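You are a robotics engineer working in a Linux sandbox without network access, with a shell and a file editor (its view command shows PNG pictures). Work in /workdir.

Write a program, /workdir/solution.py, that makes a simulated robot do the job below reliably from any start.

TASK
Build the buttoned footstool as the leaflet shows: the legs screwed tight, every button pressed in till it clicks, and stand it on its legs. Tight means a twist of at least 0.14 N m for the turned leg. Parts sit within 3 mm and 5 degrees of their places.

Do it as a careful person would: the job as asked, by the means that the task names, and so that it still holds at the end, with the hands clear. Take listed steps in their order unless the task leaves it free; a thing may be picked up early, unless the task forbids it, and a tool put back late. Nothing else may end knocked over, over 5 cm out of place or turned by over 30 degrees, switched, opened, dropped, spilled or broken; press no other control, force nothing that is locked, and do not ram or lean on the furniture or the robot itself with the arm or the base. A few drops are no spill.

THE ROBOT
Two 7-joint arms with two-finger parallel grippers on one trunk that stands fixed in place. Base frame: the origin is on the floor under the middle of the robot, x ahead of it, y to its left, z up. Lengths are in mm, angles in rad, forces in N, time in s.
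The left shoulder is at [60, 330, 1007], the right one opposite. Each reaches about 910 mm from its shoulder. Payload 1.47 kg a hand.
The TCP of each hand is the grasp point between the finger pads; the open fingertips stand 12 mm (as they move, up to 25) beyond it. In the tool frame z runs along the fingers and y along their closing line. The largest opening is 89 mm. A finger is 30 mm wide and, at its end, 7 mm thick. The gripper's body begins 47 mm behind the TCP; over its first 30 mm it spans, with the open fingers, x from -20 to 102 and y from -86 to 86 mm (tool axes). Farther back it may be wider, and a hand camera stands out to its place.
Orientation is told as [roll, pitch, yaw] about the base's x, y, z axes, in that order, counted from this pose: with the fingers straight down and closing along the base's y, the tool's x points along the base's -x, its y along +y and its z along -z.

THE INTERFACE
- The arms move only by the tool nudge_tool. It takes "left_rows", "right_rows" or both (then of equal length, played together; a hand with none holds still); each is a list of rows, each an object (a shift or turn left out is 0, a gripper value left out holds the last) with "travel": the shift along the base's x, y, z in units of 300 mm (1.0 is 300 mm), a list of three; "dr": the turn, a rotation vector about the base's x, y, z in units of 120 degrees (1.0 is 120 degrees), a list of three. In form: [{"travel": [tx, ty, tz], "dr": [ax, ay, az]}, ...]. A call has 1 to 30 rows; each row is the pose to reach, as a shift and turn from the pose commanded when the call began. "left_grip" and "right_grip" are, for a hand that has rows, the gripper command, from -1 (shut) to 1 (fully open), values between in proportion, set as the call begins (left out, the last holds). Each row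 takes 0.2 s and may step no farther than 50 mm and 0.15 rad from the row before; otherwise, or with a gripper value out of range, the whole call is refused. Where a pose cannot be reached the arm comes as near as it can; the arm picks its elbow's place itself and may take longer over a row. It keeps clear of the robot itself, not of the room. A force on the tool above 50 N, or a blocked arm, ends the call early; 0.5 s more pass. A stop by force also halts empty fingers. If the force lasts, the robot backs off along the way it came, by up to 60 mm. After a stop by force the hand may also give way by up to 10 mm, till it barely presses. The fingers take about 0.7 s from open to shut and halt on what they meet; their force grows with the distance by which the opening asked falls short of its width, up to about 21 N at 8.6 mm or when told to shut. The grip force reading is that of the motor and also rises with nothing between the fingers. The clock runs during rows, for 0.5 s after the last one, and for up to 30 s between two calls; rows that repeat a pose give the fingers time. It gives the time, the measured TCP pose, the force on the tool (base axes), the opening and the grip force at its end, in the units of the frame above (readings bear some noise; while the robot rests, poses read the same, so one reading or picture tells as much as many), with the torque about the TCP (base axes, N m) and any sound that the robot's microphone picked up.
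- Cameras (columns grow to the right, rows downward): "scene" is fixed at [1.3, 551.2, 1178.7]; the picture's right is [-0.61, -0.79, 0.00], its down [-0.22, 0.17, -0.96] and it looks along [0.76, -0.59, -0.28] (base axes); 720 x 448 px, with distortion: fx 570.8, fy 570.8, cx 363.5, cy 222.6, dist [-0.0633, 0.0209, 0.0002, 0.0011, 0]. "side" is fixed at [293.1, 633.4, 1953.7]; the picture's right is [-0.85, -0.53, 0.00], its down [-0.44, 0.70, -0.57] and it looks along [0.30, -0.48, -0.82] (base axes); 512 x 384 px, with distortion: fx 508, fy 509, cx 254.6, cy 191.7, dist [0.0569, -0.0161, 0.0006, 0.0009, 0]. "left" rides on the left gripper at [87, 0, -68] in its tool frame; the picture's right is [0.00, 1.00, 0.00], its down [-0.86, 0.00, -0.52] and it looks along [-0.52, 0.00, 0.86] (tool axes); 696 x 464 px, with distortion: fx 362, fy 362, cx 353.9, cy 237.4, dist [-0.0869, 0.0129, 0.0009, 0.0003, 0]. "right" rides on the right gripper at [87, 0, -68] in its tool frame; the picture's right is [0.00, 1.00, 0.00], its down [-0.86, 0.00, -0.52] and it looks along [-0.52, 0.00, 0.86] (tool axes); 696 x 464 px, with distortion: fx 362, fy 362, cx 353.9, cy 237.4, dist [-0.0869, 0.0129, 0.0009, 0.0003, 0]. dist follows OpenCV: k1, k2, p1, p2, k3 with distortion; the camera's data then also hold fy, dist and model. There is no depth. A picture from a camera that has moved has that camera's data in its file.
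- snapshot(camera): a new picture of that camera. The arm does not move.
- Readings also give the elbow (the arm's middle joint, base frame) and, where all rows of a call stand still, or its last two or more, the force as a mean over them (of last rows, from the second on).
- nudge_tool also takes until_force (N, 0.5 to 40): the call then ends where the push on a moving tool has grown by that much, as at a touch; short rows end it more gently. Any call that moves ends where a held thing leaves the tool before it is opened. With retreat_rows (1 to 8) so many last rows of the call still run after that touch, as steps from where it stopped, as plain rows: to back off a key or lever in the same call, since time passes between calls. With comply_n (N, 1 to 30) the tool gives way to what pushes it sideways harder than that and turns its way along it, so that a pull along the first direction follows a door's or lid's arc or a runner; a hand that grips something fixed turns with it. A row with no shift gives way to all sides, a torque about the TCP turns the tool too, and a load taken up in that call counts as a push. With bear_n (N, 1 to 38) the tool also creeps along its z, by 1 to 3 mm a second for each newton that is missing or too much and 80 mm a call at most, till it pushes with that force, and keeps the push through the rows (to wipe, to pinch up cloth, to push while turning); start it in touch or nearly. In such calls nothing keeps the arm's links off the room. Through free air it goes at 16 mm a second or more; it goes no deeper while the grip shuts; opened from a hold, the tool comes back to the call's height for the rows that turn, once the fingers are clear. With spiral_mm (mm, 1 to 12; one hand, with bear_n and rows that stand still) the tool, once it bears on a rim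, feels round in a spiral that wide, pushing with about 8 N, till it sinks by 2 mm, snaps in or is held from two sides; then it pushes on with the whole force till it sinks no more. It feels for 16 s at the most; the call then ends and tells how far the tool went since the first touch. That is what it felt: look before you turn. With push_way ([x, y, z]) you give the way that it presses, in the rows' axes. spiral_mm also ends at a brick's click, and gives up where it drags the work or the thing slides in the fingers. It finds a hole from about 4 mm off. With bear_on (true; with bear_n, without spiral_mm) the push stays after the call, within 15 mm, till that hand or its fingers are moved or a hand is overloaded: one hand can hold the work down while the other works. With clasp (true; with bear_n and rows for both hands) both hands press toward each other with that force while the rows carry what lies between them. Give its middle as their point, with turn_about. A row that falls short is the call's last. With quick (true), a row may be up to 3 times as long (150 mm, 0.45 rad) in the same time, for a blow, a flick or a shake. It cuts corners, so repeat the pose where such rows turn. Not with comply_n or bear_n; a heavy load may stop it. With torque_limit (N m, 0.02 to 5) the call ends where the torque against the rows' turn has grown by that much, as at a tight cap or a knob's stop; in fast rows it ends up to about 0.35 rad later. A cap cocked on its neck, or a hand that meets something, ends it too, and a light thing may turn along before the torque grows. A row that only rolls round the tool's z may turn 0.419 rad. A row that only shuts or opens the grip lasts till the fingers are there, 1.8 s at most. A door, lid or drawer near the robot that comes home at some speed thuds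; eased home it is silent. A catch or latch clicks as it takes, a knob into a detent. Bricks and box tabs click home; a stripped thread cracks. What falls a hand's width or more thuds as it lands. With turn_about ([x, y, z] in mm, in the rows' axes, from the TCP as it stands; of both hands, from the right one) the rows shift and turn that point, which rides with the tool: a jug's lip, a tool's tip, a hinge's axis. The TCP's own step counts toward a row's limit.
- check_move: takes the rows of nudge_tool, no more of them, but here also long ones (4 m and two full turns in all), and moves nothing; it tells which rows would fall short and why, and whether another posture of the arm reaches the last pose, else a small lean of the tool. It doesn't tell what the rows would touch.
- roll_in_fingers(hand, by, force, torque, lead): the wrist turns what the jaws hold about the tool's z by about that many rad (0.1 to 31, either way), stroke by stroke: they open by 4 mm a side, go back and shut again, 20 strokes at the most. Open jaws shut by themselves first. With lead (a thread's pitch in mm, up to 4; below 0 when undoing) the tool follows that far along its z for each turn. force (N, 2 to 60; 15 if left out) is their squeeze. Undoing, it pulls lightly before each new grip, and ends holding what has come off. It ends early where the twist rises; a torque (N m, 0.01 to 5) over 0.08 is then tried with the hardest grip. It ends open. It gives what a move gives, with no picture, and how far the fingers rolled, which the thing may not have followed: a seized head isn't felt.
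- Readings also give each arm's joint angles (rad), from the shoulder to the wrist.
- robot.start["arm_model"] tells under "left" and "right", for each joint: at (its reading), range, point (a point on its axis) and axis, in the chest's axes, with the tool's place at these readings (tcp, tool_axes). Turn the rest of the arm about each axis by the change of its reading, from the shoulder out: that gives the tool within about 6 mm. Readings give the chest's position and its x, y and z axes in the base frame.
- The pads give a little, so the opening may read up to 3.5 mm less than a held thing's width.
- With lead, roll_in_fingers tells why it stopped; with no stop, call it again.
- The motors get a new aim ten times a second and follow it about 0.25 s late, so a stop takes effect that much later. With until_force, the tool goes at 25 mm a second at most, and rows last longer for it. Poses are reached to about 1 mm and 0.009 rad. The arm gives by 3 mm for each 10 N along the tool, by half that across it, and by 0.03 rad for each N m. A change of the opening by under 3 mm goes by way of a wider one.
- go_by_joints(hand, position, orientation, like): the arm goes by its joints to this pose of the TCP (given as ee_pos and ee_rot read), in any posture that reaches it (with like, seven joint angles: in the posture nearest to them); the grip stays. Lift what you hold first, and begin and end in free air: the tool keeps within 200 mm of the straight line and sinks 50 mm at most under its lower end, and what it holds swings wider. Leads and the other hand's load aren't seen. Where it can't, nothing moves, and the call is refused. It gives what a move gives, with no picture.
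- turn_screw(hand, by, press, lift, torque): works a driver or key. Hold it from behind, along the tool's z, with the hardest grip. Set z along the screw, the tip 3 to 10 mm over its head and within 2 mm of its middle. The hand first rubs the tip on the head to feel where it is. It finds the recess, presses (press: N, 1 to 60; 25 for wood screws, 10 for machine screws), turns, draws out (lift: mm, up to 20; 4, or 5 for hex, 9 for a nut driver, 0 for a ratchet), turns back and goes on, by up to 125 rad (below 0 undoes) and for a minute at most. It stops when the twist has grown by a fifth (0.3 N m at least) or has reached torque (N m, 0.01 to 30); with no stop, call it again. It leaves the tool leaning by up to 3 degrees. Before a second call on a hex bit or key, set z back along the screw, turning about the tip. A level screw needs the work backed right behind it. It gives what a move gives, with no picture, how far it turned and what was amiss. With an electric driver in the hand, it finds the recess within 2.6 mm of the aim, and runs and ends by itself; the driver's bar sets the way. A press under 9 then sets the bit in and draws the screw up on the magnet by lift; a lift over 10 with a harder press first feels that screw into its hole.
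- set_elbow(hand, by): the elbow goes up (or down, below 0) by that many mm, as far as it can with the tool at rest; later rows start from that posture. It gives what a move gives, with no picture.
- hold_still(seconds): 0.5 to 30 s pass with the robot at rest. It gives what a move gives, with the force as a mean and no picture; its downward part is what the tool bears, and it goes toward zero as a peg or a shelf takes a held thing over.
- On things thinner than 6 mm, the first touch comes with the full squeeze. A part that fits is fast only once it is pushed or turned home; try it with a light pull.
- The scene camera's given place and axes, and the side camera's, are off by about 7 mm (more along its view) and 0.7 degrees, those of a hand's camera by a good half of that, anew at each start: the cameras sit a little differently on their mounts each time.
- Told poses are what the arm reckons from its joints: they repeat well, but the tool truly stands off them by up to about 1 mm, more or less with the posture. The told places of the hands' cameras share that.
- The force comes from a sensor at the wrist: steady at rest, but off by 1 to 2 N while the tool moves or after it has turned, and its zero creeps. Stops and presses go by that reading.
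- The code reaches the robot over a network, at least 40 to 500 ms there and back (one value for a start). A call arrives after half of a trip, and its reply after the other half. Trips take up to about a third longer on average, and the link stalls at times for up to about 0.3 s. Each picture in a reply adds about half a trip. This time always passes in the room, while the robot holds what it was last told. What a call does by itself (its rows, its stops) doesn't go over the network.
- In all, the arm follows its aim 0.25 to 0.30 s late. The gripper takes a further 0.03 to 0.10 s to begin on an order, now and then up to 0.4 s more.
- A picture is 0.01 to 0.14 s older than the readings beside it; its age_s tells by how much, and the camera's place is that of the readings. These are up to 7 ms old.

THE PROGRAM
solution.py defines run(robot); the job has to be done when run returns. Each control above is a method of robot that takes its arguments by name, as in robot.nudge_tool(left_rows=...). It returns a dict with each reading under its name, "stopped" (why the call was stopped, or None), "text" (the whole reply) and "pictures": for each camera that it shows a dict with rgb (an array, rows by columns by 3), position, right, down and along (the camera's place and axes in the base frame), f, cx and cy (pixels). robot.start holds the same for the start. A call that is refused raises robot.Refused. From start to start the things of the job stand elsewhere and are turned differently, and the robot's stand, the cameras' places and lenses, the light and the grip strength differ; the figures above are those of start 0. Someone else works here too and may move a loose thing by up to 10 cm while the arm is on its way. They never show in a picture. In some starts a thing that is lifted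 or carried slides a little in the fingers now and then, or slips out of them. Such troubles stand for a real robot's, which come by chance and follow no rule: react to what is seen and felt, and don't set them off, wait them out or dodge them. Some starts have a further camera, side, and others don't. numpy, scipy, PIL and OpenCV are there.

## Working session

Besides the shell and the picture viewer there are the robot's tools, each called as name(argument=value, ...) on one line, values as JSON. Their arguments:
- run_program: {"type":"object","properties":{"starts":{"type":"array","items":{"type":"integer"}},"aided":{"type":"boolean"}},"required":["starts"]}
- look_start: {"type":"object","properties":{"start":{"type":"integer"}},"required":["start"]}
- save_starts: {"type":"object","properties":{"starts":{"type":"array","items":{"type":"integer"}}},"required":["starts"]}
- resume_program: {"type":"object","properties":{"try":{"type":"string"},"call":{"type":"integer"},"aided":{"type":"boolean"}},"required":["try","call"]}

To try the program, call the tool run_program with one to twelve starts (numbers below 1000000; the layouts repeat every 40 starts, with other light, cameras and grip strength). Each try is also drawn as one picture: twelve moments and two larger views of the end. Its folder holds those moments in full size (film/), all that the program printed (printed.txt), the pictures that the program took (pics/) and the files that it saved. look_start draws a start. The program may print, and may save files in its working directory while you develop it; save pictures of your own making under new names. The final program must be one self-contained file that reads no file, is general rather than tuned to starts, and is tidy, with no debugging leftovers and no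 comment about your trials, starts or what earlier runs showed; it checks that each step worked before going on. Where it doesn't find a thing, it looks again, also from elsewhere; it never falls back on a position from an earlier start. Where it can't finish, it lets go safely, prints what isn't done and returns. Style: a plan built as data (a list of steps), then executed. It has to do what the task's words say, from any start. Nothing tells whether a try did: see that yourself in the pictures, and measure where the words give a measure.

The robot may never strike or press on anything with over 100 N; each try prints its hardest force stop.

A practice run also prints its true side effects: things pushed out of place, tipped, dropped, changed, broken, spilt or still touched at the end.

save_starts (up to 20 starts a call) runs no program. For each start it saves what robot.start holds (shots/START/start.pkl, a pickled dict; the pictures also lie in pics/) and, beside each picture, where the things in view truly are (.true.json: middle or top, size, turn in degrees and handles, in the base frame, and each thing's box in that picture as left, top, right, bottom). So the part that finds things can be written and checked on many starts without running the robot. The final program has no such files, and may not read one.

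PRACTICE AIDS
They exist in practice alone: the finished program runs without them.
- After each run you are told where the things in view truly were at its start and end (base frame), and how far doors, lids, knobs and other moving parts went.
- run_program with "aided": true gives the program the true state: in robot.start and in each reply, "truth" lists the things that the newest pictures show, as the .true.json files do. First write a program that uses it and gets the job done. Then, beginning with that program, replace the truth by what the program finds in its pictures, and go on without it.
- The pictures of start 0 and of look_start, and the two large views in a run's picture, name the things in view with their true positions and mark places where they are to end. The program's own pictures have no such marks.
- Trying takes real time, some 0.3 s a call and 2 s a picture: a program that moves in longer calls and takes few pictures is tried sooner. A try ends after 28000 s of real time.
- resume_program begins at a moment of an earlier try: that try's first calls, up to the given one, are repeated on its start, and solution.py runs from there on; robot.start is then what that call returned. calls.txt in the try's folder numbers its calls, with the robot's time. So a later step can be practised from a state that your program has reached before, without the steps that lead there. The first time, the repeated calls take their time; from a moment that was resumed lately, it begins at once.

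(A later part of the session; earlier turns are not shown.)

View /workdir/my/drops.png

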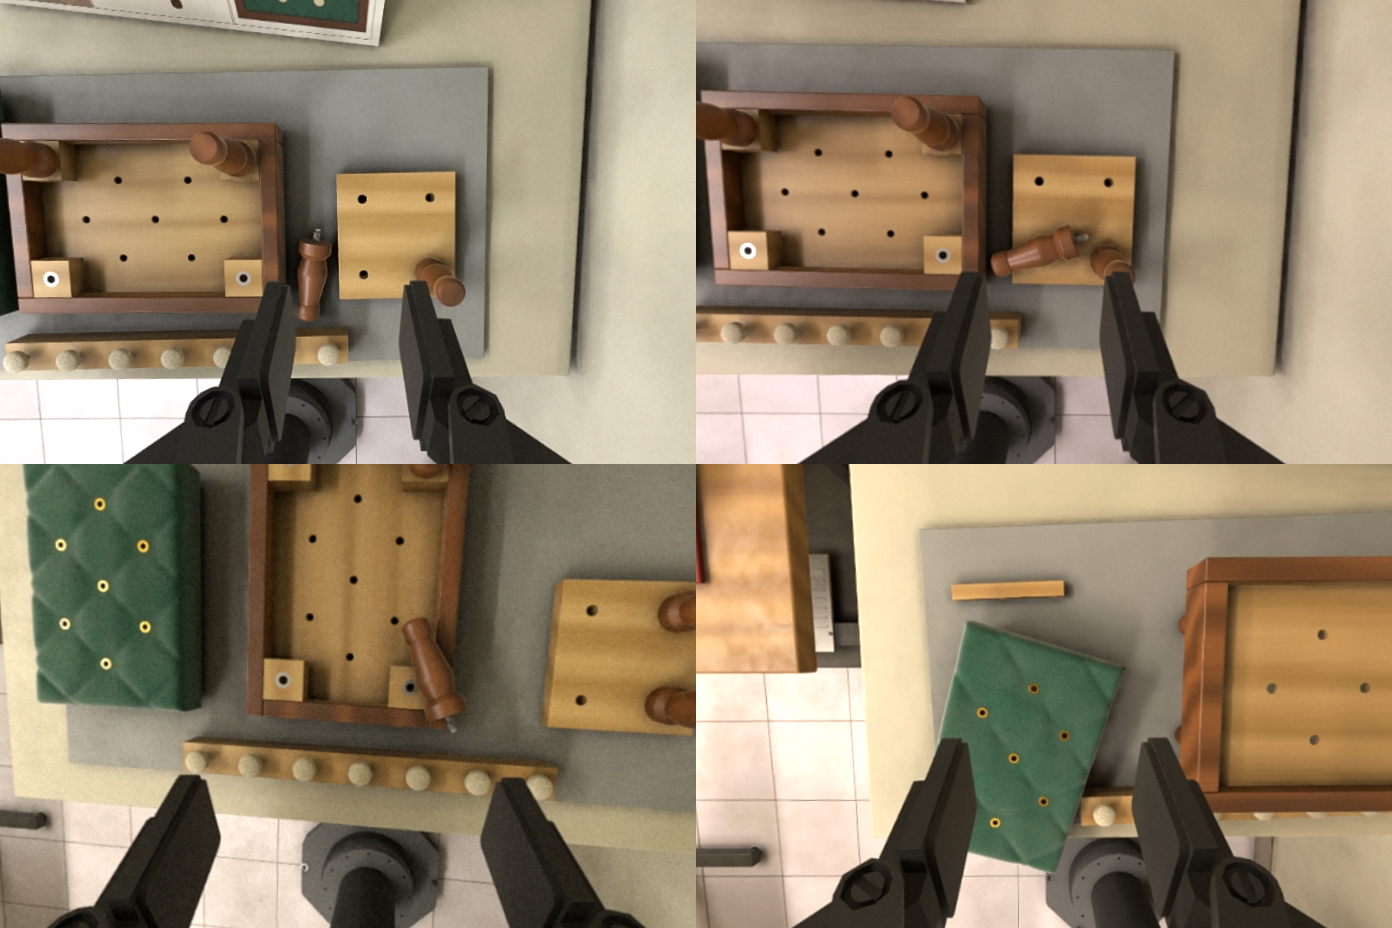

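```bash
cd /workdir && wc -l src/*.py && cat src/a_base.py src/b_rig.py
```

```text
   94 src/a_base.py
  154 src/b_rig.py
  209 src/c_view.py
  220 src/d_find.py
  642 src/e_job.py
   53 src/f_plan.py
 1372 total
"""Builds the buttoned footstool: legs, turning it over, pad, buttons.

Lengths are in mm and angles in degrees, unless a name says otherwise.
"""
import re

import cv2
import numpy as np
from scipy.ndimage import gaussian_filter1d
from scipy.optimize import least_squares
from scipy.spatial import cKDTree
from scipy.spatial.transform import Rotation as Rot

LEFT, RIGHT = "left", "right"
SIDE = {LEFT: 1, RIGHT: -1}
X, Y, Z = np.eye(3)


class Trouble(Exception):
    """A step did not work out."""


# ---------------------------------------------------------------- geometry

def unit(vector):
    return np.asarray(vector, float) / np.linalg.norm(vector)


def across(axis):
    """Two unit columns at right angles to an axis and to each other."""
    first = unit(np.cross(axis, np.eye(3)[np.abs(axis).argmin()]))
    return np.c_[first, np.cross(axis, first)]


def turn(axis, angle):
    return Rot.from_rotvec(unit(axis) * np.radians(angle)).as_matrix()


def heading(vector):
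    return np.degrees(np.arctan2(vector[1], vector[0]))


def wrap(angle, period=360):
    return (angle + period / 2) % period - period / 2


def flat_distance(a, b):
    return np.linalg.norm(np.subtract(a, b)[..., :2], axis=-1)


def at_height(point, height):
    return np.array([point[0], point[1], height], float)


class Pose:
    """A place and three axes (the columns of a rotation)."""

    def __init__(self, at, axes=np.eye(3)):
        self.at = np.array(at, float)
        self.axes = np.array(axes, float)

    def __matmul__(self, other):
        return Pose(self.world(other.at), self.axes @ other.axes)

    def __add__(self, shift):
        return Pose(self.at + shift, self.axes)

    def inverse(self):
        return Pose(-self.at @ self.axes, self.axes.T)

    def world(self, points):
        return np.asarray(points, float) @ self.axes.T + self.at

    def local(self, points):
        return (np.asarray(points, float) - self.at) @ self.axes

    def back(self, distance):
        return self + -distance * self.axes[:, 2]

    def swung(self, point, axis, angle):
        rotation = turn(axis, angle)
        return Pose(point + rotation @ (self.at - point), rotation @ self.axes)

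    def dipped(self, angle):
        return self.swung(self.at, np.cross(Z, self.axes[:, 2]), angle)

    def turn_to(self, other):
        return Rot.from_matrix(other.axes @ self.axes.T).as_rotvec()

    def toward(self, other, share):
        return Pose(self.at + share * (other.at - self.at),
                    Rot.from_rotvec(share * self.turn_to(other)).as_matrix() @ self.axes)


# ---------------------------------------------------------------- the robot

DOWN = np.diag([-1.0, 1.0, -1.0])
OPEN = 89.0
SHUT = 0.0


def tool_axes(lean, way, spin=180):
    """Fingers leaning from straight down toward a heading; with spin 180 the camera is on top."""
    return turn(Z, way) @ turn(Y, -lean) @ turn(Z, spin) @ DOWN


def tip_length(width):
    """How far the fingertips stand beyond the TCP at an opening."""
    return np.interp(width, [0, 25, 50, 70, OPEN], [25, 24.3, 21.5, 17.5, 12])


def poke(point, axes):
    """The tool's pose when the lowest edge of its shut, leaning fingers is at a point."""
    return Pose(point - axes @ [-14 * np.sign(axes[2, 0]), 0, tip_length(SHUT)], axes)


class Arm:
    """One arm's kinematics, used to choose postures with the elbow upright."""

    def __init__(self, model, chest):
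        self.zero = np.array(model["at"])
        self.low, self.high = np.array(model["range"]).T + [[0.08], [-0.08]]
        self.low[3] = 0.45
        self.points = chest.world(model["point"])
        self.ways = np.array(model["axis"]) @ chest.axes.T
        self.tool = chest @ Pose(model["tcp"], np.array(model["tool_axes"]).T)
        self.shoulder = self.points[0]

    def forward(self, angles):
        """The tool's pose and a point of each joint."""
        link, joints = Pose(np.zeros(3)), []
        for point, rotation in zip(self.points, Rot.from_rotvec(self.ways * (angles - self.zero)[:, None]).as_matrix()):
            joints.append(link.world(point))
            link = link @ Pose(point - rotation @ point, rotation)
        return link @ self.tool, np.array(joints)

    def posture(self, goal, swivel=0.0):
        """Joint angles that reach a pose with the third joint near the given swivel (rad), or None."""
        def miss(angles, weight):
            tool = self.forward(angles)[0]
            return np.r_[tool.at - goal.at, 200 * tool.turn_to(goal), weight * (angles[2] - swivel)]

        guesses = [[0.4, 0.5, swivel, 1.3, 0, 1.0, roll] for roll in (0, -2, 2)]
        for weight in (60, 3):
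            for index, guess in enumerate(guesses):
                fit = least_squares(miss, guess, bounds=(self.low, self.high), args=(weight,),
                                    xtol=1e-4, ftol=1e-4, max_nfev=40)
                if np.linalg.norm(fit.fun[:6]) < 1 and abs(fit.x[2] - swivel) < 0.45 and abs(fit.fun[6]) < 6:
                    return fit.x
                guesses[index] = fit.x
        return None


class Rig:
    """The robot's calls, in terms of poses in the base frame."""

    def __init__(self, robot):
        self.robot = robot
        self.reply = robot.start
        chest = Pose(robot.start["chest position"], np.array(robot.start["chest axes"]).T)
        self.arms = {hand: Arm(robot.start["arm_model"][hand], chest) for hand in SIDE}
        self.aim = {hand: self.pose(hand) for hand in SIDE}
        self.mounts = {hand: np.zeros(6) for hand in SIDE}
        self.tints = dict.fromkeys(SIDE, 0.2)
        self.clicked = False

    def call(self, name, **arguments):
        try:
            reply = getattr(self.robot, name)(**arguments)
        except self.robot.Refused as refusal:
            raise Trouble(f"{name} was refused: {refusal}") from refusal
        if "left_ee_pos" in reply:
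            self.reply = reply
        self.clicked |= bool(re.search("heard:.*(snap|click)", reply["text"]))
        return reply

    def pose(self, hand):
        return Pose(self.reply[hand + "_ee_pos"], Rot.from_euler("xyz", self.reply[hand + "_ee_rot"]).as_matrix() @ DOWN)

    def width(self, hand):
        return self.reply[hand + "_width"]

    def holds(self, hand):
        return self.reply[hand + "_grip_force"] > 5 and self.width(hand) > 2

    def bearing(self, hand, point):
        return heading(point - self.arms[hand].shoulder)

    def look(self, hand):
        view = View(self.call("snapshot", camera=hand)["pictures"][hand], hand, self.mounts[hand], self.tints[hand])
        view.hide_fingers(self.pose(hand), self.width(hand))
        return view

    def travel(self, hand, goal, swivel=0.0):
        """Goes through free air by the joints, so that the elbow ends where it is meant to."""
        angles = self.arms[hand].posture(goal, swivel)
        if angles is None:
            raise Trouble(f"the {hand} hand cannot reach {goal.at.round()}")
        reply = self.call("go_by_joints", hand=hand, position=goal.at.tolist(), like=angles.tolist(),
                          orientation=Rot.from_matrix(goal.axes @ DOWN).as_euler("xyz").tolist())
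        self.aim[hand] = self.pose(hand) if reply["stopped"] else goal
        if reply["stopped"]:
            raise Trouble(reply["stopped"])

    def follow(self, paths, widths=None, **options):
        """Plays a list of poses for each hand. Tells whether one of the asked-for stops ended it."""
        for first in range(0, len(next(iter(paths.values()))), 30):
            arguments = dict(options)
            for hand, path in paths.items():
                aim = self.aim[hand]
                arguments[hand + "_rows"] = [{"travel": ((pose.at - aim.at) / 300).tolist(),
                                              "dr": (aim.turn_to(pose) / np.radians(120)).tolist()}
                                             for pose in path[first:first + 30]]
                if widths and widths.get(hand) is not None:
                    arguments[hand + "_grip"] = float(np.clip(2 * widths[hand] / OPEN - 1, -1, 1))
            reply = self.call("nudge_tool", **arguments)
            short = "out of reach" in reply["text"]
            for hand, path in paths.items():
                lost = reply["stopped"] or short or "bear_n" in options
                self.aim[hand] = self.pose(hand) if lost else path[first:first + 30][-1]
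            if reply["stopped"] and "as was asked" in reply["stopped"]:
                return True
            if reply["stopped"] or short:
                raise Trouble(reply["stopped"] or "a pose was out of reach")
        return False

    def move_both(self, goals, width=None, step=40.0, rest=0, **options):
        """Straight moves to a pose for each hand."""
        rows = 1
        for hand, goal in goals.items():
            aim = self.aim[hand]
            rows = max(rows, int(np.ceil(max(np.linalg.norm(goal.at - aim.at) / step,
                                             np.linalg.norm(aim.turn_to(goal)) / 0.13))))
        shares = np.minimum(np.arange(1, rows + rest + 1) / rows, 1)
        paths = {hand: [self.aim[hand].toward(goal, share) for share in shares] for hand, goal in goals.items()}
        return self.follow(paths, dict.fromkeys(goals, width), **options)

    def move(self, hand, goal, width=None, **options):
        return self.move_both({hand: goal}, width, **options)

    def shift(self, hand, by, width=None, **options):
        return self.move(hand, self.aim[hand] + by, width, **options)

    def grip(self, hands, width, rest=2):
        hands = [hands] if isinstance(hands, str) else hands
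        self.move_both({hand: self.aim[hand] for hand in hands}, width, rest=rest)
```

```bash
cd /workdir && cat src/c_view.py src/d_find.py
```

```text
# ---------------------------------------------------------------- pictures

def contrast(change):
    """The size of a change in log colour; hue counts for more than brightness, which shadows change too."""
    level = change.mean(-1)
    return np.hypot(level, 2.75 * np.linalg.norm(change - level[..., None], axis=-1))


class View:
    """One picture from a hand, corrected for the lens, the colour cast and how the camera sits on its mount."""

    def __init__(self, picture, hand, mount, tint):
        self.picture, self.hand, self.tint = picture, hand, tint
        self.focal = np.array([picture["f"], picture.get("fy", picture["f"])])
        self.middle = np.array([picture["cx"], picture["cy"]])
        lens = np.array([[self.focal[0], 0, self.middle[0]], [0, self.focal[1], self.middle[1]], [0, 0, 1]])
        raw = np.asarray(picture["rgb"], np.float32)
        maps = cv2.initUndistortRectifyMap(lens, np.array(picture.get("dist", np.zeros(5)), float), None, lens,
                                           raw.shape[1::-1], cv2.CV_32FC1)
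        self.rgb = cv2.remap(raw, *maps, cv2.INTER_LINEAR, borderMode=cv2.BORDER_REPLICATE)
        self.log = np.log(self.rgb + 8)
        self.hidden = np.zeros(raw.shape[:2], np.uint8)
        self.remount(mount)

    def remount(self, mount):
        axes = np.array([self.picture[k] for k in ("right", "down", "along")], float).T
        self.origin = np.array(self.picture["position"], float) + axes @ mount[:3]
        self.axes = axes @ Rot.from_rotvec(mount[3:]).as_matrix()

    def project(self, points):
        local = (np.asarray(points, float) - self.origin) @ self.axes
        return np.clip(local[..., :2] / np.maximum(local[..., 2:], 1e-3), -8, 8) * self.focal + self.middle

    def rays(self, pixels):
        return np.c_[(pixels - self.middle) / self.focal, np.ones(len(pixels))] @ self.axes.T

    def on_plane(self, pixels, point, normal=(0, 0, 1)):
        rays = self.rays(pixels)
        return self.origin + rays * (np.dot(point - self.origin, normal) / (rays @ normal))[:, None]

    def shows(self, points, margin=3):
        uv = self.project(points)
        return np.all((uv > margin) & (uv < np.array(self.rgb.shape[1::-1]) - 1 - margin), axis=-1)

    def hide(self, corners):
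        """Marks the part of the picture that a convex thing covers."""
        cv2.fillConvexPoly(self.hidden, cv2.convexHull(np.round(self.project(corners)).astype(np.int32)), 1)

    def hide_fingers(self, tool, width):
        tip = tip_length(width)
        for side in (1, -1):
            self.hide(tool.world([[x, side * (width / 2 + y), z] for x in (-16.5, 16.5)
                                  for y, z in ((-0.5, tip + 1.5), (10, tip + 1.5), (-0.5, tip - 38), (22, tip - 38))]))
            self.hide(tool.world([[x, side * (width / 2 + y), z] for x in (-16.5, 16.5)
                                  for y, z in ((0, tip - 36), (22, tip - 36), (-12, -47), (50, -47))]))

    def clear(self, pixels):
        """Which pixels lie inside the picture and are not hidden."""
        inside = np.clip(pixels, 4, np.array(self.hidden.shape[::-1]) - 5)
        spot = inside.astype(int)
        return np.all(inside == pixels, axis=-1) & (self.hidden[spot[..., 1], spot[..., 0]] == 0)

    def edges(self, pixels, normals, limit):
        """Offset along each normal to the best colour edge, and how distinct it is."""
        steps = np.arange(-np.ceil(limit) - 3, np.ceil(limit) + 3.1, 0.25)
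        uv = (pixels[:, None] + steps[None, :, None] * normals[:, None]).astype(np.float32)
        strip = cv2.remap(self.log, uv[..., 0], uv[..., 1], cv2.INTER_LINEAR, borderMode=cv2.BORDER_REPLICATE)
        change = gaussian_filter1d(gaussian_filter1d(strip, 0.7, axis=0), 4, axis=1, order=1) * 4
        power = contrast(change)
        best = (power * np.clip(1 - 0.5 * (steps / limit) ** 2, 0, 1)).argmax(1)
        return steps[best], np.clip(power[np.arange(len(best)), best] / 0.12, 0, 1) ** 2

    def sample(self, image, points):
        uv = self.project(points).astype(np.float32)
        return cv2.remap(image, uv[..., 0], uv[..., 1], cv2.INTER_LINEAR, borderMode=cv2.BORDER_REPLICATE)

    def redness(self):
        """How much redder than the frame's pale wood each pixel is."""
        return cv2.GaussianBlur(self.log[..., 0] - self.log[..., 1], (0, 0), 1.2) - self.tint

    def cloth(self):
        return (self.redness() < -0.28).astype(np.uint8)

    def bores(self):
        """Pixels of the small dark dots that are not on cloth."""
        grey = cv2.GaussianBlur(self.rgb.max(2), (0, 0), 0.8) + 8
        around = cv2.morphologyEx(grey, cv2.MORPH_CLOSE, cv2.getStructuringElement(cv2.MORPH_ELLIPSE, (25, 25)))
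        dark = grey < 0.62 * np.minimum(around, cv2.medianBlur(self.rgb.astype(np.uint8), 31).max(2) + 8.0)
        _, _, stats, centres = cv2.connectedComponentsWithStats(dark * (1 - cv2.medianBlur(self.cloth(), 31)))
        w, h, area = stats[1:, 2:].T
        return centres[1:][(area >= 5) & (area > 0.5 * w * h) & (np.maximum(w, h) < np.minimum(26, 2.6 * np.minimum(w, h)))]

    def cloth_gaps(self):
        """Pixels of the round things that cloth surrounds: eyelets and button heads."""
        _, _, stats, centres = cv2.connectedComponentsWithStats(1 - cv2.medianBlur(self.cloth(), 3))
        w, h, area = stats[1:, 2:].T
        return centres[1:][(area >= 40) & (area > 0.55 * w * h) & (np.maximum(w, h) < np.minimum(80, 2 * np.minimum(w, h)))]

    def disc(self, point, axes, radius, search):
        """Pixel of the round mark near a point on a surface, or None."""
        step = radius / 8
        reach = int((1.6 * radius + search) / step) + 1
        line = np.arange(-reach, reach + 1) * step
        grid = point + line[None, :, None] * axes[:, 0] + line[:, None, None] * axes[:, 1]
        patch = self.sample(self.log, grid)
        odd = np.clip((contrast(patch - np.median(patch, axis=(0, 1))) - 0.15) / 0.4, 0, 1).astype(np.float32)
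        r = np.hypot(*np.mgrid[-13:14, -13:14])
        inner = np.clip(8.5 - r, 0, 1)
        outer = np.clip(13.5 - r, 0, 1) - inner
        score = cv2.matchTemplate(odd, (inner / inner.sum() - outer / outer.sum()).astype(np.float32), cv2.TM_CCORR)
        row, col = np.unravel_index(score.argmax(), score.shape)
        if score[row, col] < 0.5:
            return None
        weight = odd[row:row + 27, col:col + 27] * np.clip(12.5 - r, 0, 1)
        if odd[row:row + 27, col:col + 27][(r > 12) & (r < 13.5)].mean() > 0.12:
            return None
        centre = (grid[row:row + 27, col:col + 27] * weight[..., None]).sum((0, 1)) / weight.sum()
        rim = centre + 1.4 * radius * np.r_[axes.T[:2], -axes.T[:2]]
        return self.project(centre) if self.clear(self.project(rim)).all() else None


class Solid:
    """A part's shape: stacks of rings, of which each two neighbours span a convex piece."""

    def __init__(self, *stacks):
        self.stacks = stacks
        self.pieces = [np.vstack(pair) for stack in stacks for pair in zip(stack, stack[1:])]
        self.surface = np.vstack([np.linspace(a, b, 2 + int(np.linalg.norm(a[0] - b[0]) / 1.5)).reshape(-1, 3)
                                  for stack in stacks for a, b in zip(stack, stack[1:])])

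    def outline(self, view, pose):
        """Pixels along the silhouette, their outward normals and the surface points behind them."""
        pieces = [view.project(pose.world(piece)) for piece in self.pieces]
        corner = np.vstack(pieces).min(0) - 2
        size = np.vstack(pieces).max(0) + 2 - corner
        zoom = min(6, 2000 / size.max())
        mask = np.zeros((size[::-1] * zoom).astype(int), np.uint8)
        for piece in pieces:
            cv2.fillConvexPoly(mask, cv2.convexHull(np.round((piece - corner) * zoom * 16).astype(np.int32)), 1, shift=4)
        line = max(cv2.findContours(mask, cv2.RETR_EXTERNAL, cv2.CHAIN_APPROX_NONE)[0], key=len)[:, 0]
        line = gaussian_filter1d(line / zoom + corner, 4, axis=0, mode="wrap")
        along = (np.roll(line, -4, 0) - np.roll(line, 4, 0))[::int(2 * zoom) + 1]
        pixels = line[::int(2 * zoom) + 1]
        normals = np.c_[-along[:, 1], along[:, 0]] / (np.linalg.norm(along, axis=1)[:, None] + 1e-9)
        surface = pose.world(self.surface)
        return pixels, normals, surface[cKDTree(view.project(surface)).query(pixels)[1]]

    def fit(self, views, pose, shift, tilt=(), pivot=(0, 0, 0), reach=4.0):
        """Moves the part onto the edges in the views.

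        shift and tilt list the ways in which it may move and turn about the pivot, each as long as is likely.
        Returns its pose and the share of the outline that lies on an edge.
        """
        shift, tilt = np.reshape(shift, (-1, 3)), np.reshape(tilt, (-1, 3))
        amounts = np.zeros(len(shift) + len(tilt))
        share = 0.0

        def placed():
            axes = Rot.from_rotvec(amounts[len(shift):] @ tilt).as_matrix() @ pose.axes
            return Pose(pose.world(pivot) + amounts[:len(shift)] @ shift - axes @ pivot, axes)

        for span in reach * np.array([1, 1, 0.7, 0.5, 0.3, 0.2, 0.2]):
            now = placed()
            centre = now.world(pivot)
            slopes, offsets, weights, limits = [], [], [], []
            for view in views:
                if not view.shows(centre, -150):
                    continue
                pixels, normals, points = self.outline(view, now)
                seen = view.clear(pixels)
                if seen.sum() < 8:
                    continue
                pixels, normals, points = pixels[seen], normals[seen], points[seen]
                limit = max(2.5, span * view.focal[0] / np.linalg.norm(centre - view.origin))
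                offset, weight = view.edges(pixels, normals, limit)
                motions = list(shift) + [np.cross(way, points - centre) for way in tilt]
                here = view.project(points)
                slopes.append(np.array([((view.project(points + 0.01 * m) - here) * normals).sum(1) * 100
                                        for m in motions]).T)
                offsets.append(offset)
                weights.append(weight)
                limits.append(np.full(len(offset), limit))
            if not slopes:
                return pose, 0.0
            slope, offset, weight, limit = map(np.concatenate, (slopes, offsets, weights, limits))
            change = np.zeros(len(amounts))
            for width in (1, 0.5, 0.3, 0.3):
                trust = 0.15 * weight / (1 + ((offset - slope @ change) / (width * limit)) ** 2)
                change = np.linalg.solve((slope.T * trust) @ slope + np.eye(len(amounts)),
                                         (slope.T * trust) @ offset - amounts)
            amounts += change
            share = np.mean((np.abs(offset - slope @ change) < 1.5) & (weight > 0.3))
        return placed(), share


def turned(profile):
    """The rings of a round part, from (height, radius) pairs."""
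    angles = np.linspace(0, 2 * np.pi, 72, endpoint=False)
    return np.array([np.c_[radius * np.cos(angles), radius * np.sin(angles), np.full(72, height)]
                     for height, radius in profile])


def slab(half_length, half_width, *heights):
    """The rings of a box."""
    corners = np.array([[1, 1, 0], [-1, 1, 0], [-1, -1, 0], [1, -1, 0], [1, 1, 0]]) * [half_length, half_width, 0]
    ring = np.vstack([np.linspace(a, b, 60) for a, b in zip(corners, corners[1:])])
    return np.array([ring + height * Z for height in heights])


# ---------------------------------------------------------------- the parts

# The frame's own axes: x along its length, z toward the legs, the origin in the middle of its underside.
HALF_LENGTH, HALF_WIDTH, THICKNESS, RAIL, DECK_DEPTH = 140.0, 100.0, 40.0, 18.0, 22.5
HOLES = np.array([[0, 0, 0], [76, 0, 0], [-76, 0, 0], [38, 43, 0], [38, -43, 0], [-38, 43, 0], [-38, -43, 0]], float)
SOCKETS = np.array([[102, 62, 0], [102, -62, 0], [-102, 62, 0], [-102, -62, 0]], float)
UNDER_MARKS = [(hole - DECK_DEPTH * Z, 3.6) for hole in HOLES] + [(socket, 7.5) for socket in SOCKETS]
EYELETS = [(hole, 5.5) for hole in HOLES]

# A leg's heights count from its collar toward its foot.
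LEG_LENGTH, STUD, KNOB, RACKED_LEG = 90.0, 15.0, 26.0, 18.0
LEG = Solid(turned([(0, 17.5), (12, 17.5), (17.5, 12.5), (26, 14.9), (35, 15.8), (50, 14), (70.5, 10.7), (74, 13),
                    (86, 13), (90, 10)]))
STOOL = Solid(slab(HALF_LENGTH, HALF_WIDTH, -THICKNESS, 0), *(LEG.stacks[0] + socket for socket in SOCKETS))
FRAME_CORNERS = np.array([[x, y, z] for x in (HALF_LENGTH, -HALF_LENGTH) for y in (HALF_WIDTH, -HALF_WIDTH)
                          for z in (0, -THICKNESS)])
STOOL_CORNERS = np.vstack([FRAME_CORNERS] + [SOCKETS + [0, y, z] for y, z in ((13, 86), (-13, 86), (10, 90), (-10, 90))])

# The pad's own axes: x along its length, from the heel that is held to the toe; the origin at the middle eyelet.
PAD_LENGTH, PAD_WIDTH, PAD_THICKNESS, RECESS = 240.0, 160.0, 36.0, 14.0
HEEL, TOE = np.array([[-PAD_LENGTH / 2, 0, -PAD_THICKNESS], [PAD_LENGTH / 2, 0, -PAD_THICKNESS]])
DECK_MARKS = [(hole + (RECESS - THICKNESS) * Z, 3.6) for hole in HOLES]

# A button's heights count from the top of its head.
BUTTON_LENGTH, HEAD_HEIGHT, HEAD_WIDTH, RACKED_BUTTON = 50.0, 9.0, 22.6, 50.0
HEAD = Solid(turned([(-9, 11.3), (-4, 11.3), (-2.3, 9), (-1, 6), (0, 3)]))


def find_pattern(view, pixels):
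    """Middle and heading of a level set of the seven button holes among some pixels, or None."""
    rays = view.rays(pixels)
    rays = rays[rays[:, 2] < -0.3]
    dots = (rays[:, 0] + 1j * rays[:, 1]) / -rays[:, 2]
    model = HOLES[:, 0] + 1j * HOLES[:, 1]
    best, found = 4.5, None
    for a in dots:
        for b in dots:
            scale = (b - a) / model[1]
            if not 1 / 450 < abs(scale) < 1 / 90:
                continue
            miss = np.abs((dots[None] - a) / scale - model[:, None])
            near = miss.min(1) < 7
            score = np.sum(1 - (miss.min(1)[near] / 7) ** 2)
            if score > best and near.sum() >= 6:
                scale, middle = np.polyfit(model[near], dots[miss.argmin(1)[near]], 1)
                best, found = score, Pose(view.origin + np.array([middle.real, middle.imag, -1]) / abs(scale),
                                          turn(Z, np.angle(scale, True)))
    return found


def sight_marks(view, pose, marks, search=4.0):
    """The marks (point, radius) of a part that show near their expected places, and their pixels."""
    seen = [(point, view.disc(pose.world(point), pose.axes, radius, search)) for point, radius in marks
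            if view.shows(pose.world(point))]
    seen = [(point, pixel) for point, pixel in seen if pixel is not None]
    return np.reshape([point for point, _ in seen], (-1, 3)), np.reshape([pixel for _, pixel in seen], (-1, 2))


def fit_marks(view, pose, marks, search=4.0, free=False, least=4):
    """A part's pose from its marks, or None. Unless it is free, it only slides and turns on the level."""
    points, pixels = sight_marks(view, pose, marks, search)
    if len(points) < least:
        return None

    def moved(change):
        x, y, yaw, z, roll, pitch = np.r_[change, np.zeros(6 - len(change))]
        return Pose(pose.at + [x, y, z], Rot.from_rotvec(np.array([roll, pitch, yaw]) / 100).as_matrix() @ pose.axes)

    fit = least_squares(lambda change: (view.project(moved(change).world(points)) - pixels).ravel(),
                        np.zeros(6 if free else 3), loss="soft_l1")
    good = np.linalg.norm(fit.fun.reshape(-1, 2), axis=1) < 2.5
    return moved(fit.x) if good.sum() >= max(least, 0.7 * len(points)) else None


def same_way(pose, like):
    """A part looks the same after half a turn: picks the reading nearer to a known one."""
    return pose if pose.axes[:, 0] @ like.axes[:, 0] > 0 else Pose(pose.at, pose.axes @ turn(Z, 180))


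def calibrate(views, height=None):
    """Fits the upturned frame's pose and each hand camera's mount and colour cast to pictures of the frame."""
    sightings, first = [], None
    for view in views:
        pattern = find_pattern(view, view.bores())
        if pattern is not None:
            first = first or pattern + DECK_DEPTH * Z
            points, pixels = sight_marks(view, same_way(pattern, first) + DECK_DEPTH * Z, UNDER_MARKS)
            if len(points) >= 7:
                sightings.append((view, points, pixels))
    if any(sum(view.hand == hand for view, *_ in sightings) < 3 for hand in SIDE):
        raise Trouble("the frame was not found")

    def unpack(values):
        scale = np.array([1, 1, 1, 0.01, 0.01, 0.01])
        return (Pose(first.at + values[:3], turn(Z, values[3]) @ first.axes),
                {LEFT: values[4:10] * scale, RIGHT: values[10:] * scale})

    def misses(values):
        frame, mounts = unpack(values)
        parts = [values[4:] / np.tile([6, 6, 6, 1, 1, 1], 2), [0 if height is None else 5 * (frame.at[2] - height)]]
        for view, points, pixels in sightings:
            view.remount(mounts[view.hand])
            parts.append((view.project(frame.world(points)) - pixels).ravel())
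        return np.concatenate(parts)

    fit = least_squares(misses, np.zeros(16), loss="soft_l1")
    if fit.fun[13:].std() > 1.5:
        raise Trouble("the pictures of the frame do not agree")
    frame, mounts = unpack(fit.x)
    deck = frame.world([HOLES * 0.7 + [19, 0, -DECK_DEPTH]])
    return frame, mounts, {hand: np.median([view.sample(view.redness(), deck) + view.tint
                                            for view, *_ in sightings if view.hand == hand]) for hand in SIDE}


def find_frame(views, last, floor):
    """The pose of the frame, upturned or on its legs, from the first view that shows its holes; or None."""
    for view in views:
        guesses = [last] if abs(last.axes[2, 2]) > 0.9999 else []
        pattern = find_pattern(view, view.bores())
        if pattern is not None:
            height, roll = (THICKNESS, 0) if pattern.at[2] < floor + 0.75 * LEG_LENGTH else (LEG_LENGTH, 180)
            guesses.insert(0, same_way(Pose(at_height(pattern.at, floor + height), pattern.axes @ turn(X, roll)), last))
        for guess in guesses:
            pose = fit_marks(view, guess, UNDER_MARKS if guess.axes[2, 2] > 0 else DECK_MARKS, search=6)
            if pose is not None:
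                log('frame', pose.at, 'moved', pose.at - last.at, np.degrees(last.turn_to(pose)))
                return pose
    return None


def find_frame_on_side(views, last, floor):
    """The pose of the stool where it lies on a long side, its legs toward the robot; or None."""
    fits = []
    for roll in (90, 106):
        pose = Pose(last.at, turn(Z, heading(last.axes[:, 0])) @ turn(X, -roll))
        pose += (floor - pose.world(STOOL_CORNERS)[:, 2].min()) * Z
        fits += [STOOL.fit(views[::2], pose + ahead * X, [15 * X, 15 * Y], [0.1 * Z], reach=15)
                 for ahead in range(-100, 101, 20)]
    pose, share = STOOL.fit(views, max(fits, key=lambda fit: fit[1])[0], [5 * X, 5 * Y], [0.05 * Z], reach=8)
    log('on side', pose.at, pose.axes[:, 2], share)
    return pose if share > 0.6 else None


def level_grid(board, height, step):
    """Points all over the work place, some way above the board."""
    xs, ys = np.meshgrid(np.arange(-280, 250, step), np.arange(-450, 450, step), indexing="ij")
    return board.at + xs[..., None] * X + ys[..., None] * Y + height * Z


def peaks(grid, score, least, apart):
    """The best places of a scored grid, some way apart."""
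    score = score.copy()
    for _ in range(16):
        if score.max() < least:
            return
        place = grid[np.unravel_index(score.argmax(), score.shape)]
        score[flat_distance(grid, place) < apart] = 0
        yield place


def find_legs(views, board):
    """The collars of the legs that stand in their rack."""
    grid = level_grid(board, RACKED_LEG, 2.5)
    hits, looks = np.zeros(grid.shape[:2]), np.zeros(grid.shape[:2])
    for view in views:
        dark_wood = (view.redness() > 0.08).astype(np.float32)
        for height, radius in ((8, 14), (35, 13), (60, 10), (84, 10)):
            for way in (X, Y, -X, -Y):
                points = grid + height * Z + radius * way
                seen = view.clear(view.project(points))
                hits += seen * view.sample(dark_wood, points)
                looks += seen
    score = cv2.GaussianBlur(hits / np.maximum(looks, 24), (0, 0), 1)
    fits = [LEG.fit(views, Pose(place), np.diag([5, 5, 0.2]), reach=5) for place in peaks(grid, score, 0.45, 40)]
    return [leg.at for leg, share in sorted(fits, key=lambda fit: -fit[1]) if share > 0.52][:len(SOCKETS)]


def find_buttons(views, board):
    """The tops of the buttons that stand in their rack: plain discs with a colour edge all round them."""
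    grid = level_grid(board, RACKED_BUTTON - 6, 2)
    hits, looks = np.zeros(grid.shape[:2]), np.zeros(grid.shape[:2])
    for view in views:
        patch = cv2.GaussianBlur(view.sample(view.log, grid), (0, 0), 0.7)
        seen = view.clear(view.project(grid))
        inner, outer = (np.array([np.roll(patch, np.round(cells * turn(Z, angle)[:2, 0]).astype(int), (0, 1))
                                  for angle in range(0, 360, 30)]) for cells in (4, 7.3))
        rim = np.clip(contrast(inner - outer) / 0.15 - 0.5, 0, 1).mean(0)
        plain = (inner[..., 0] - inner[..., 2]).std(0) < 0.08
        pale = np.abs((inner[..., 0] - inner[..., 1]).mean(0) - 0.08) < 0.2
        hits += seen * plain * pale * rim ** 3
        looks += seen
    score = cv2.GaussianBlur(hits / np.maximum(looks, 3), (0, 0), 1)
    fits = [HEAD.fit(views, Pose(place + 6 * Z), np.diag([4, 4, 0.2])) for place in peaks(grid, score, 0.28, 25)]
    return [head.at for head, share in fits if share > 0.62][:len(HOLES)]


def find_stem_tip(view, tip):
    """Where the pointed tip of a held button's stem is, on the level of its expected place."""
    side = unit(np.cross(tip - view.origin, Z))
    grid = tip + np.arange(-14, 14, 0.25)[None, :, None] * side + np.arange(-12, 16, 0.25)[:, None, None] * Z
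    patch = cv2.GaussianBlur(view.sample(view.log, grid), (0, 0), 1)
    odd = contrast(patch - np.median(patch, axis=1, keepdims=True))
    odd = np.minimum(odd, np.percentile(odd, 95)).astype(np.float32)
    up, out = np.mgrid[-20:36, -18:19] / 4
    shape = np.clip(0.5 + 4 * (np.minimum(2.1, 0.3 + 0.45 * up) - np.abs(out)), 0, 1).astype(np.float32)
    score = cv2.matchTemplate(odd, shape, cv2.TM_CCOEFF_NORMED)
    row, col = np.unravel_index(score.argmax(), score.shape)
    log('stem score', float(score.max()))
    return view.on_plane(view.project(grid[[row + 20], col + 18]), tip)[0] if score.max() > 0.6 else tip


def find_pad(views, last):
    """The pad's pose from the first view that shows its eyelets or the buttons in them, or None."""
    for view in views:
        pattern = find_pattern(view, view.cloth_gaps())
        if pattern is not None:
            return same_way(fit_marks(view, pattern, EYELETS, search=8, free=True, least=6) or pattern, last)
    return None
```

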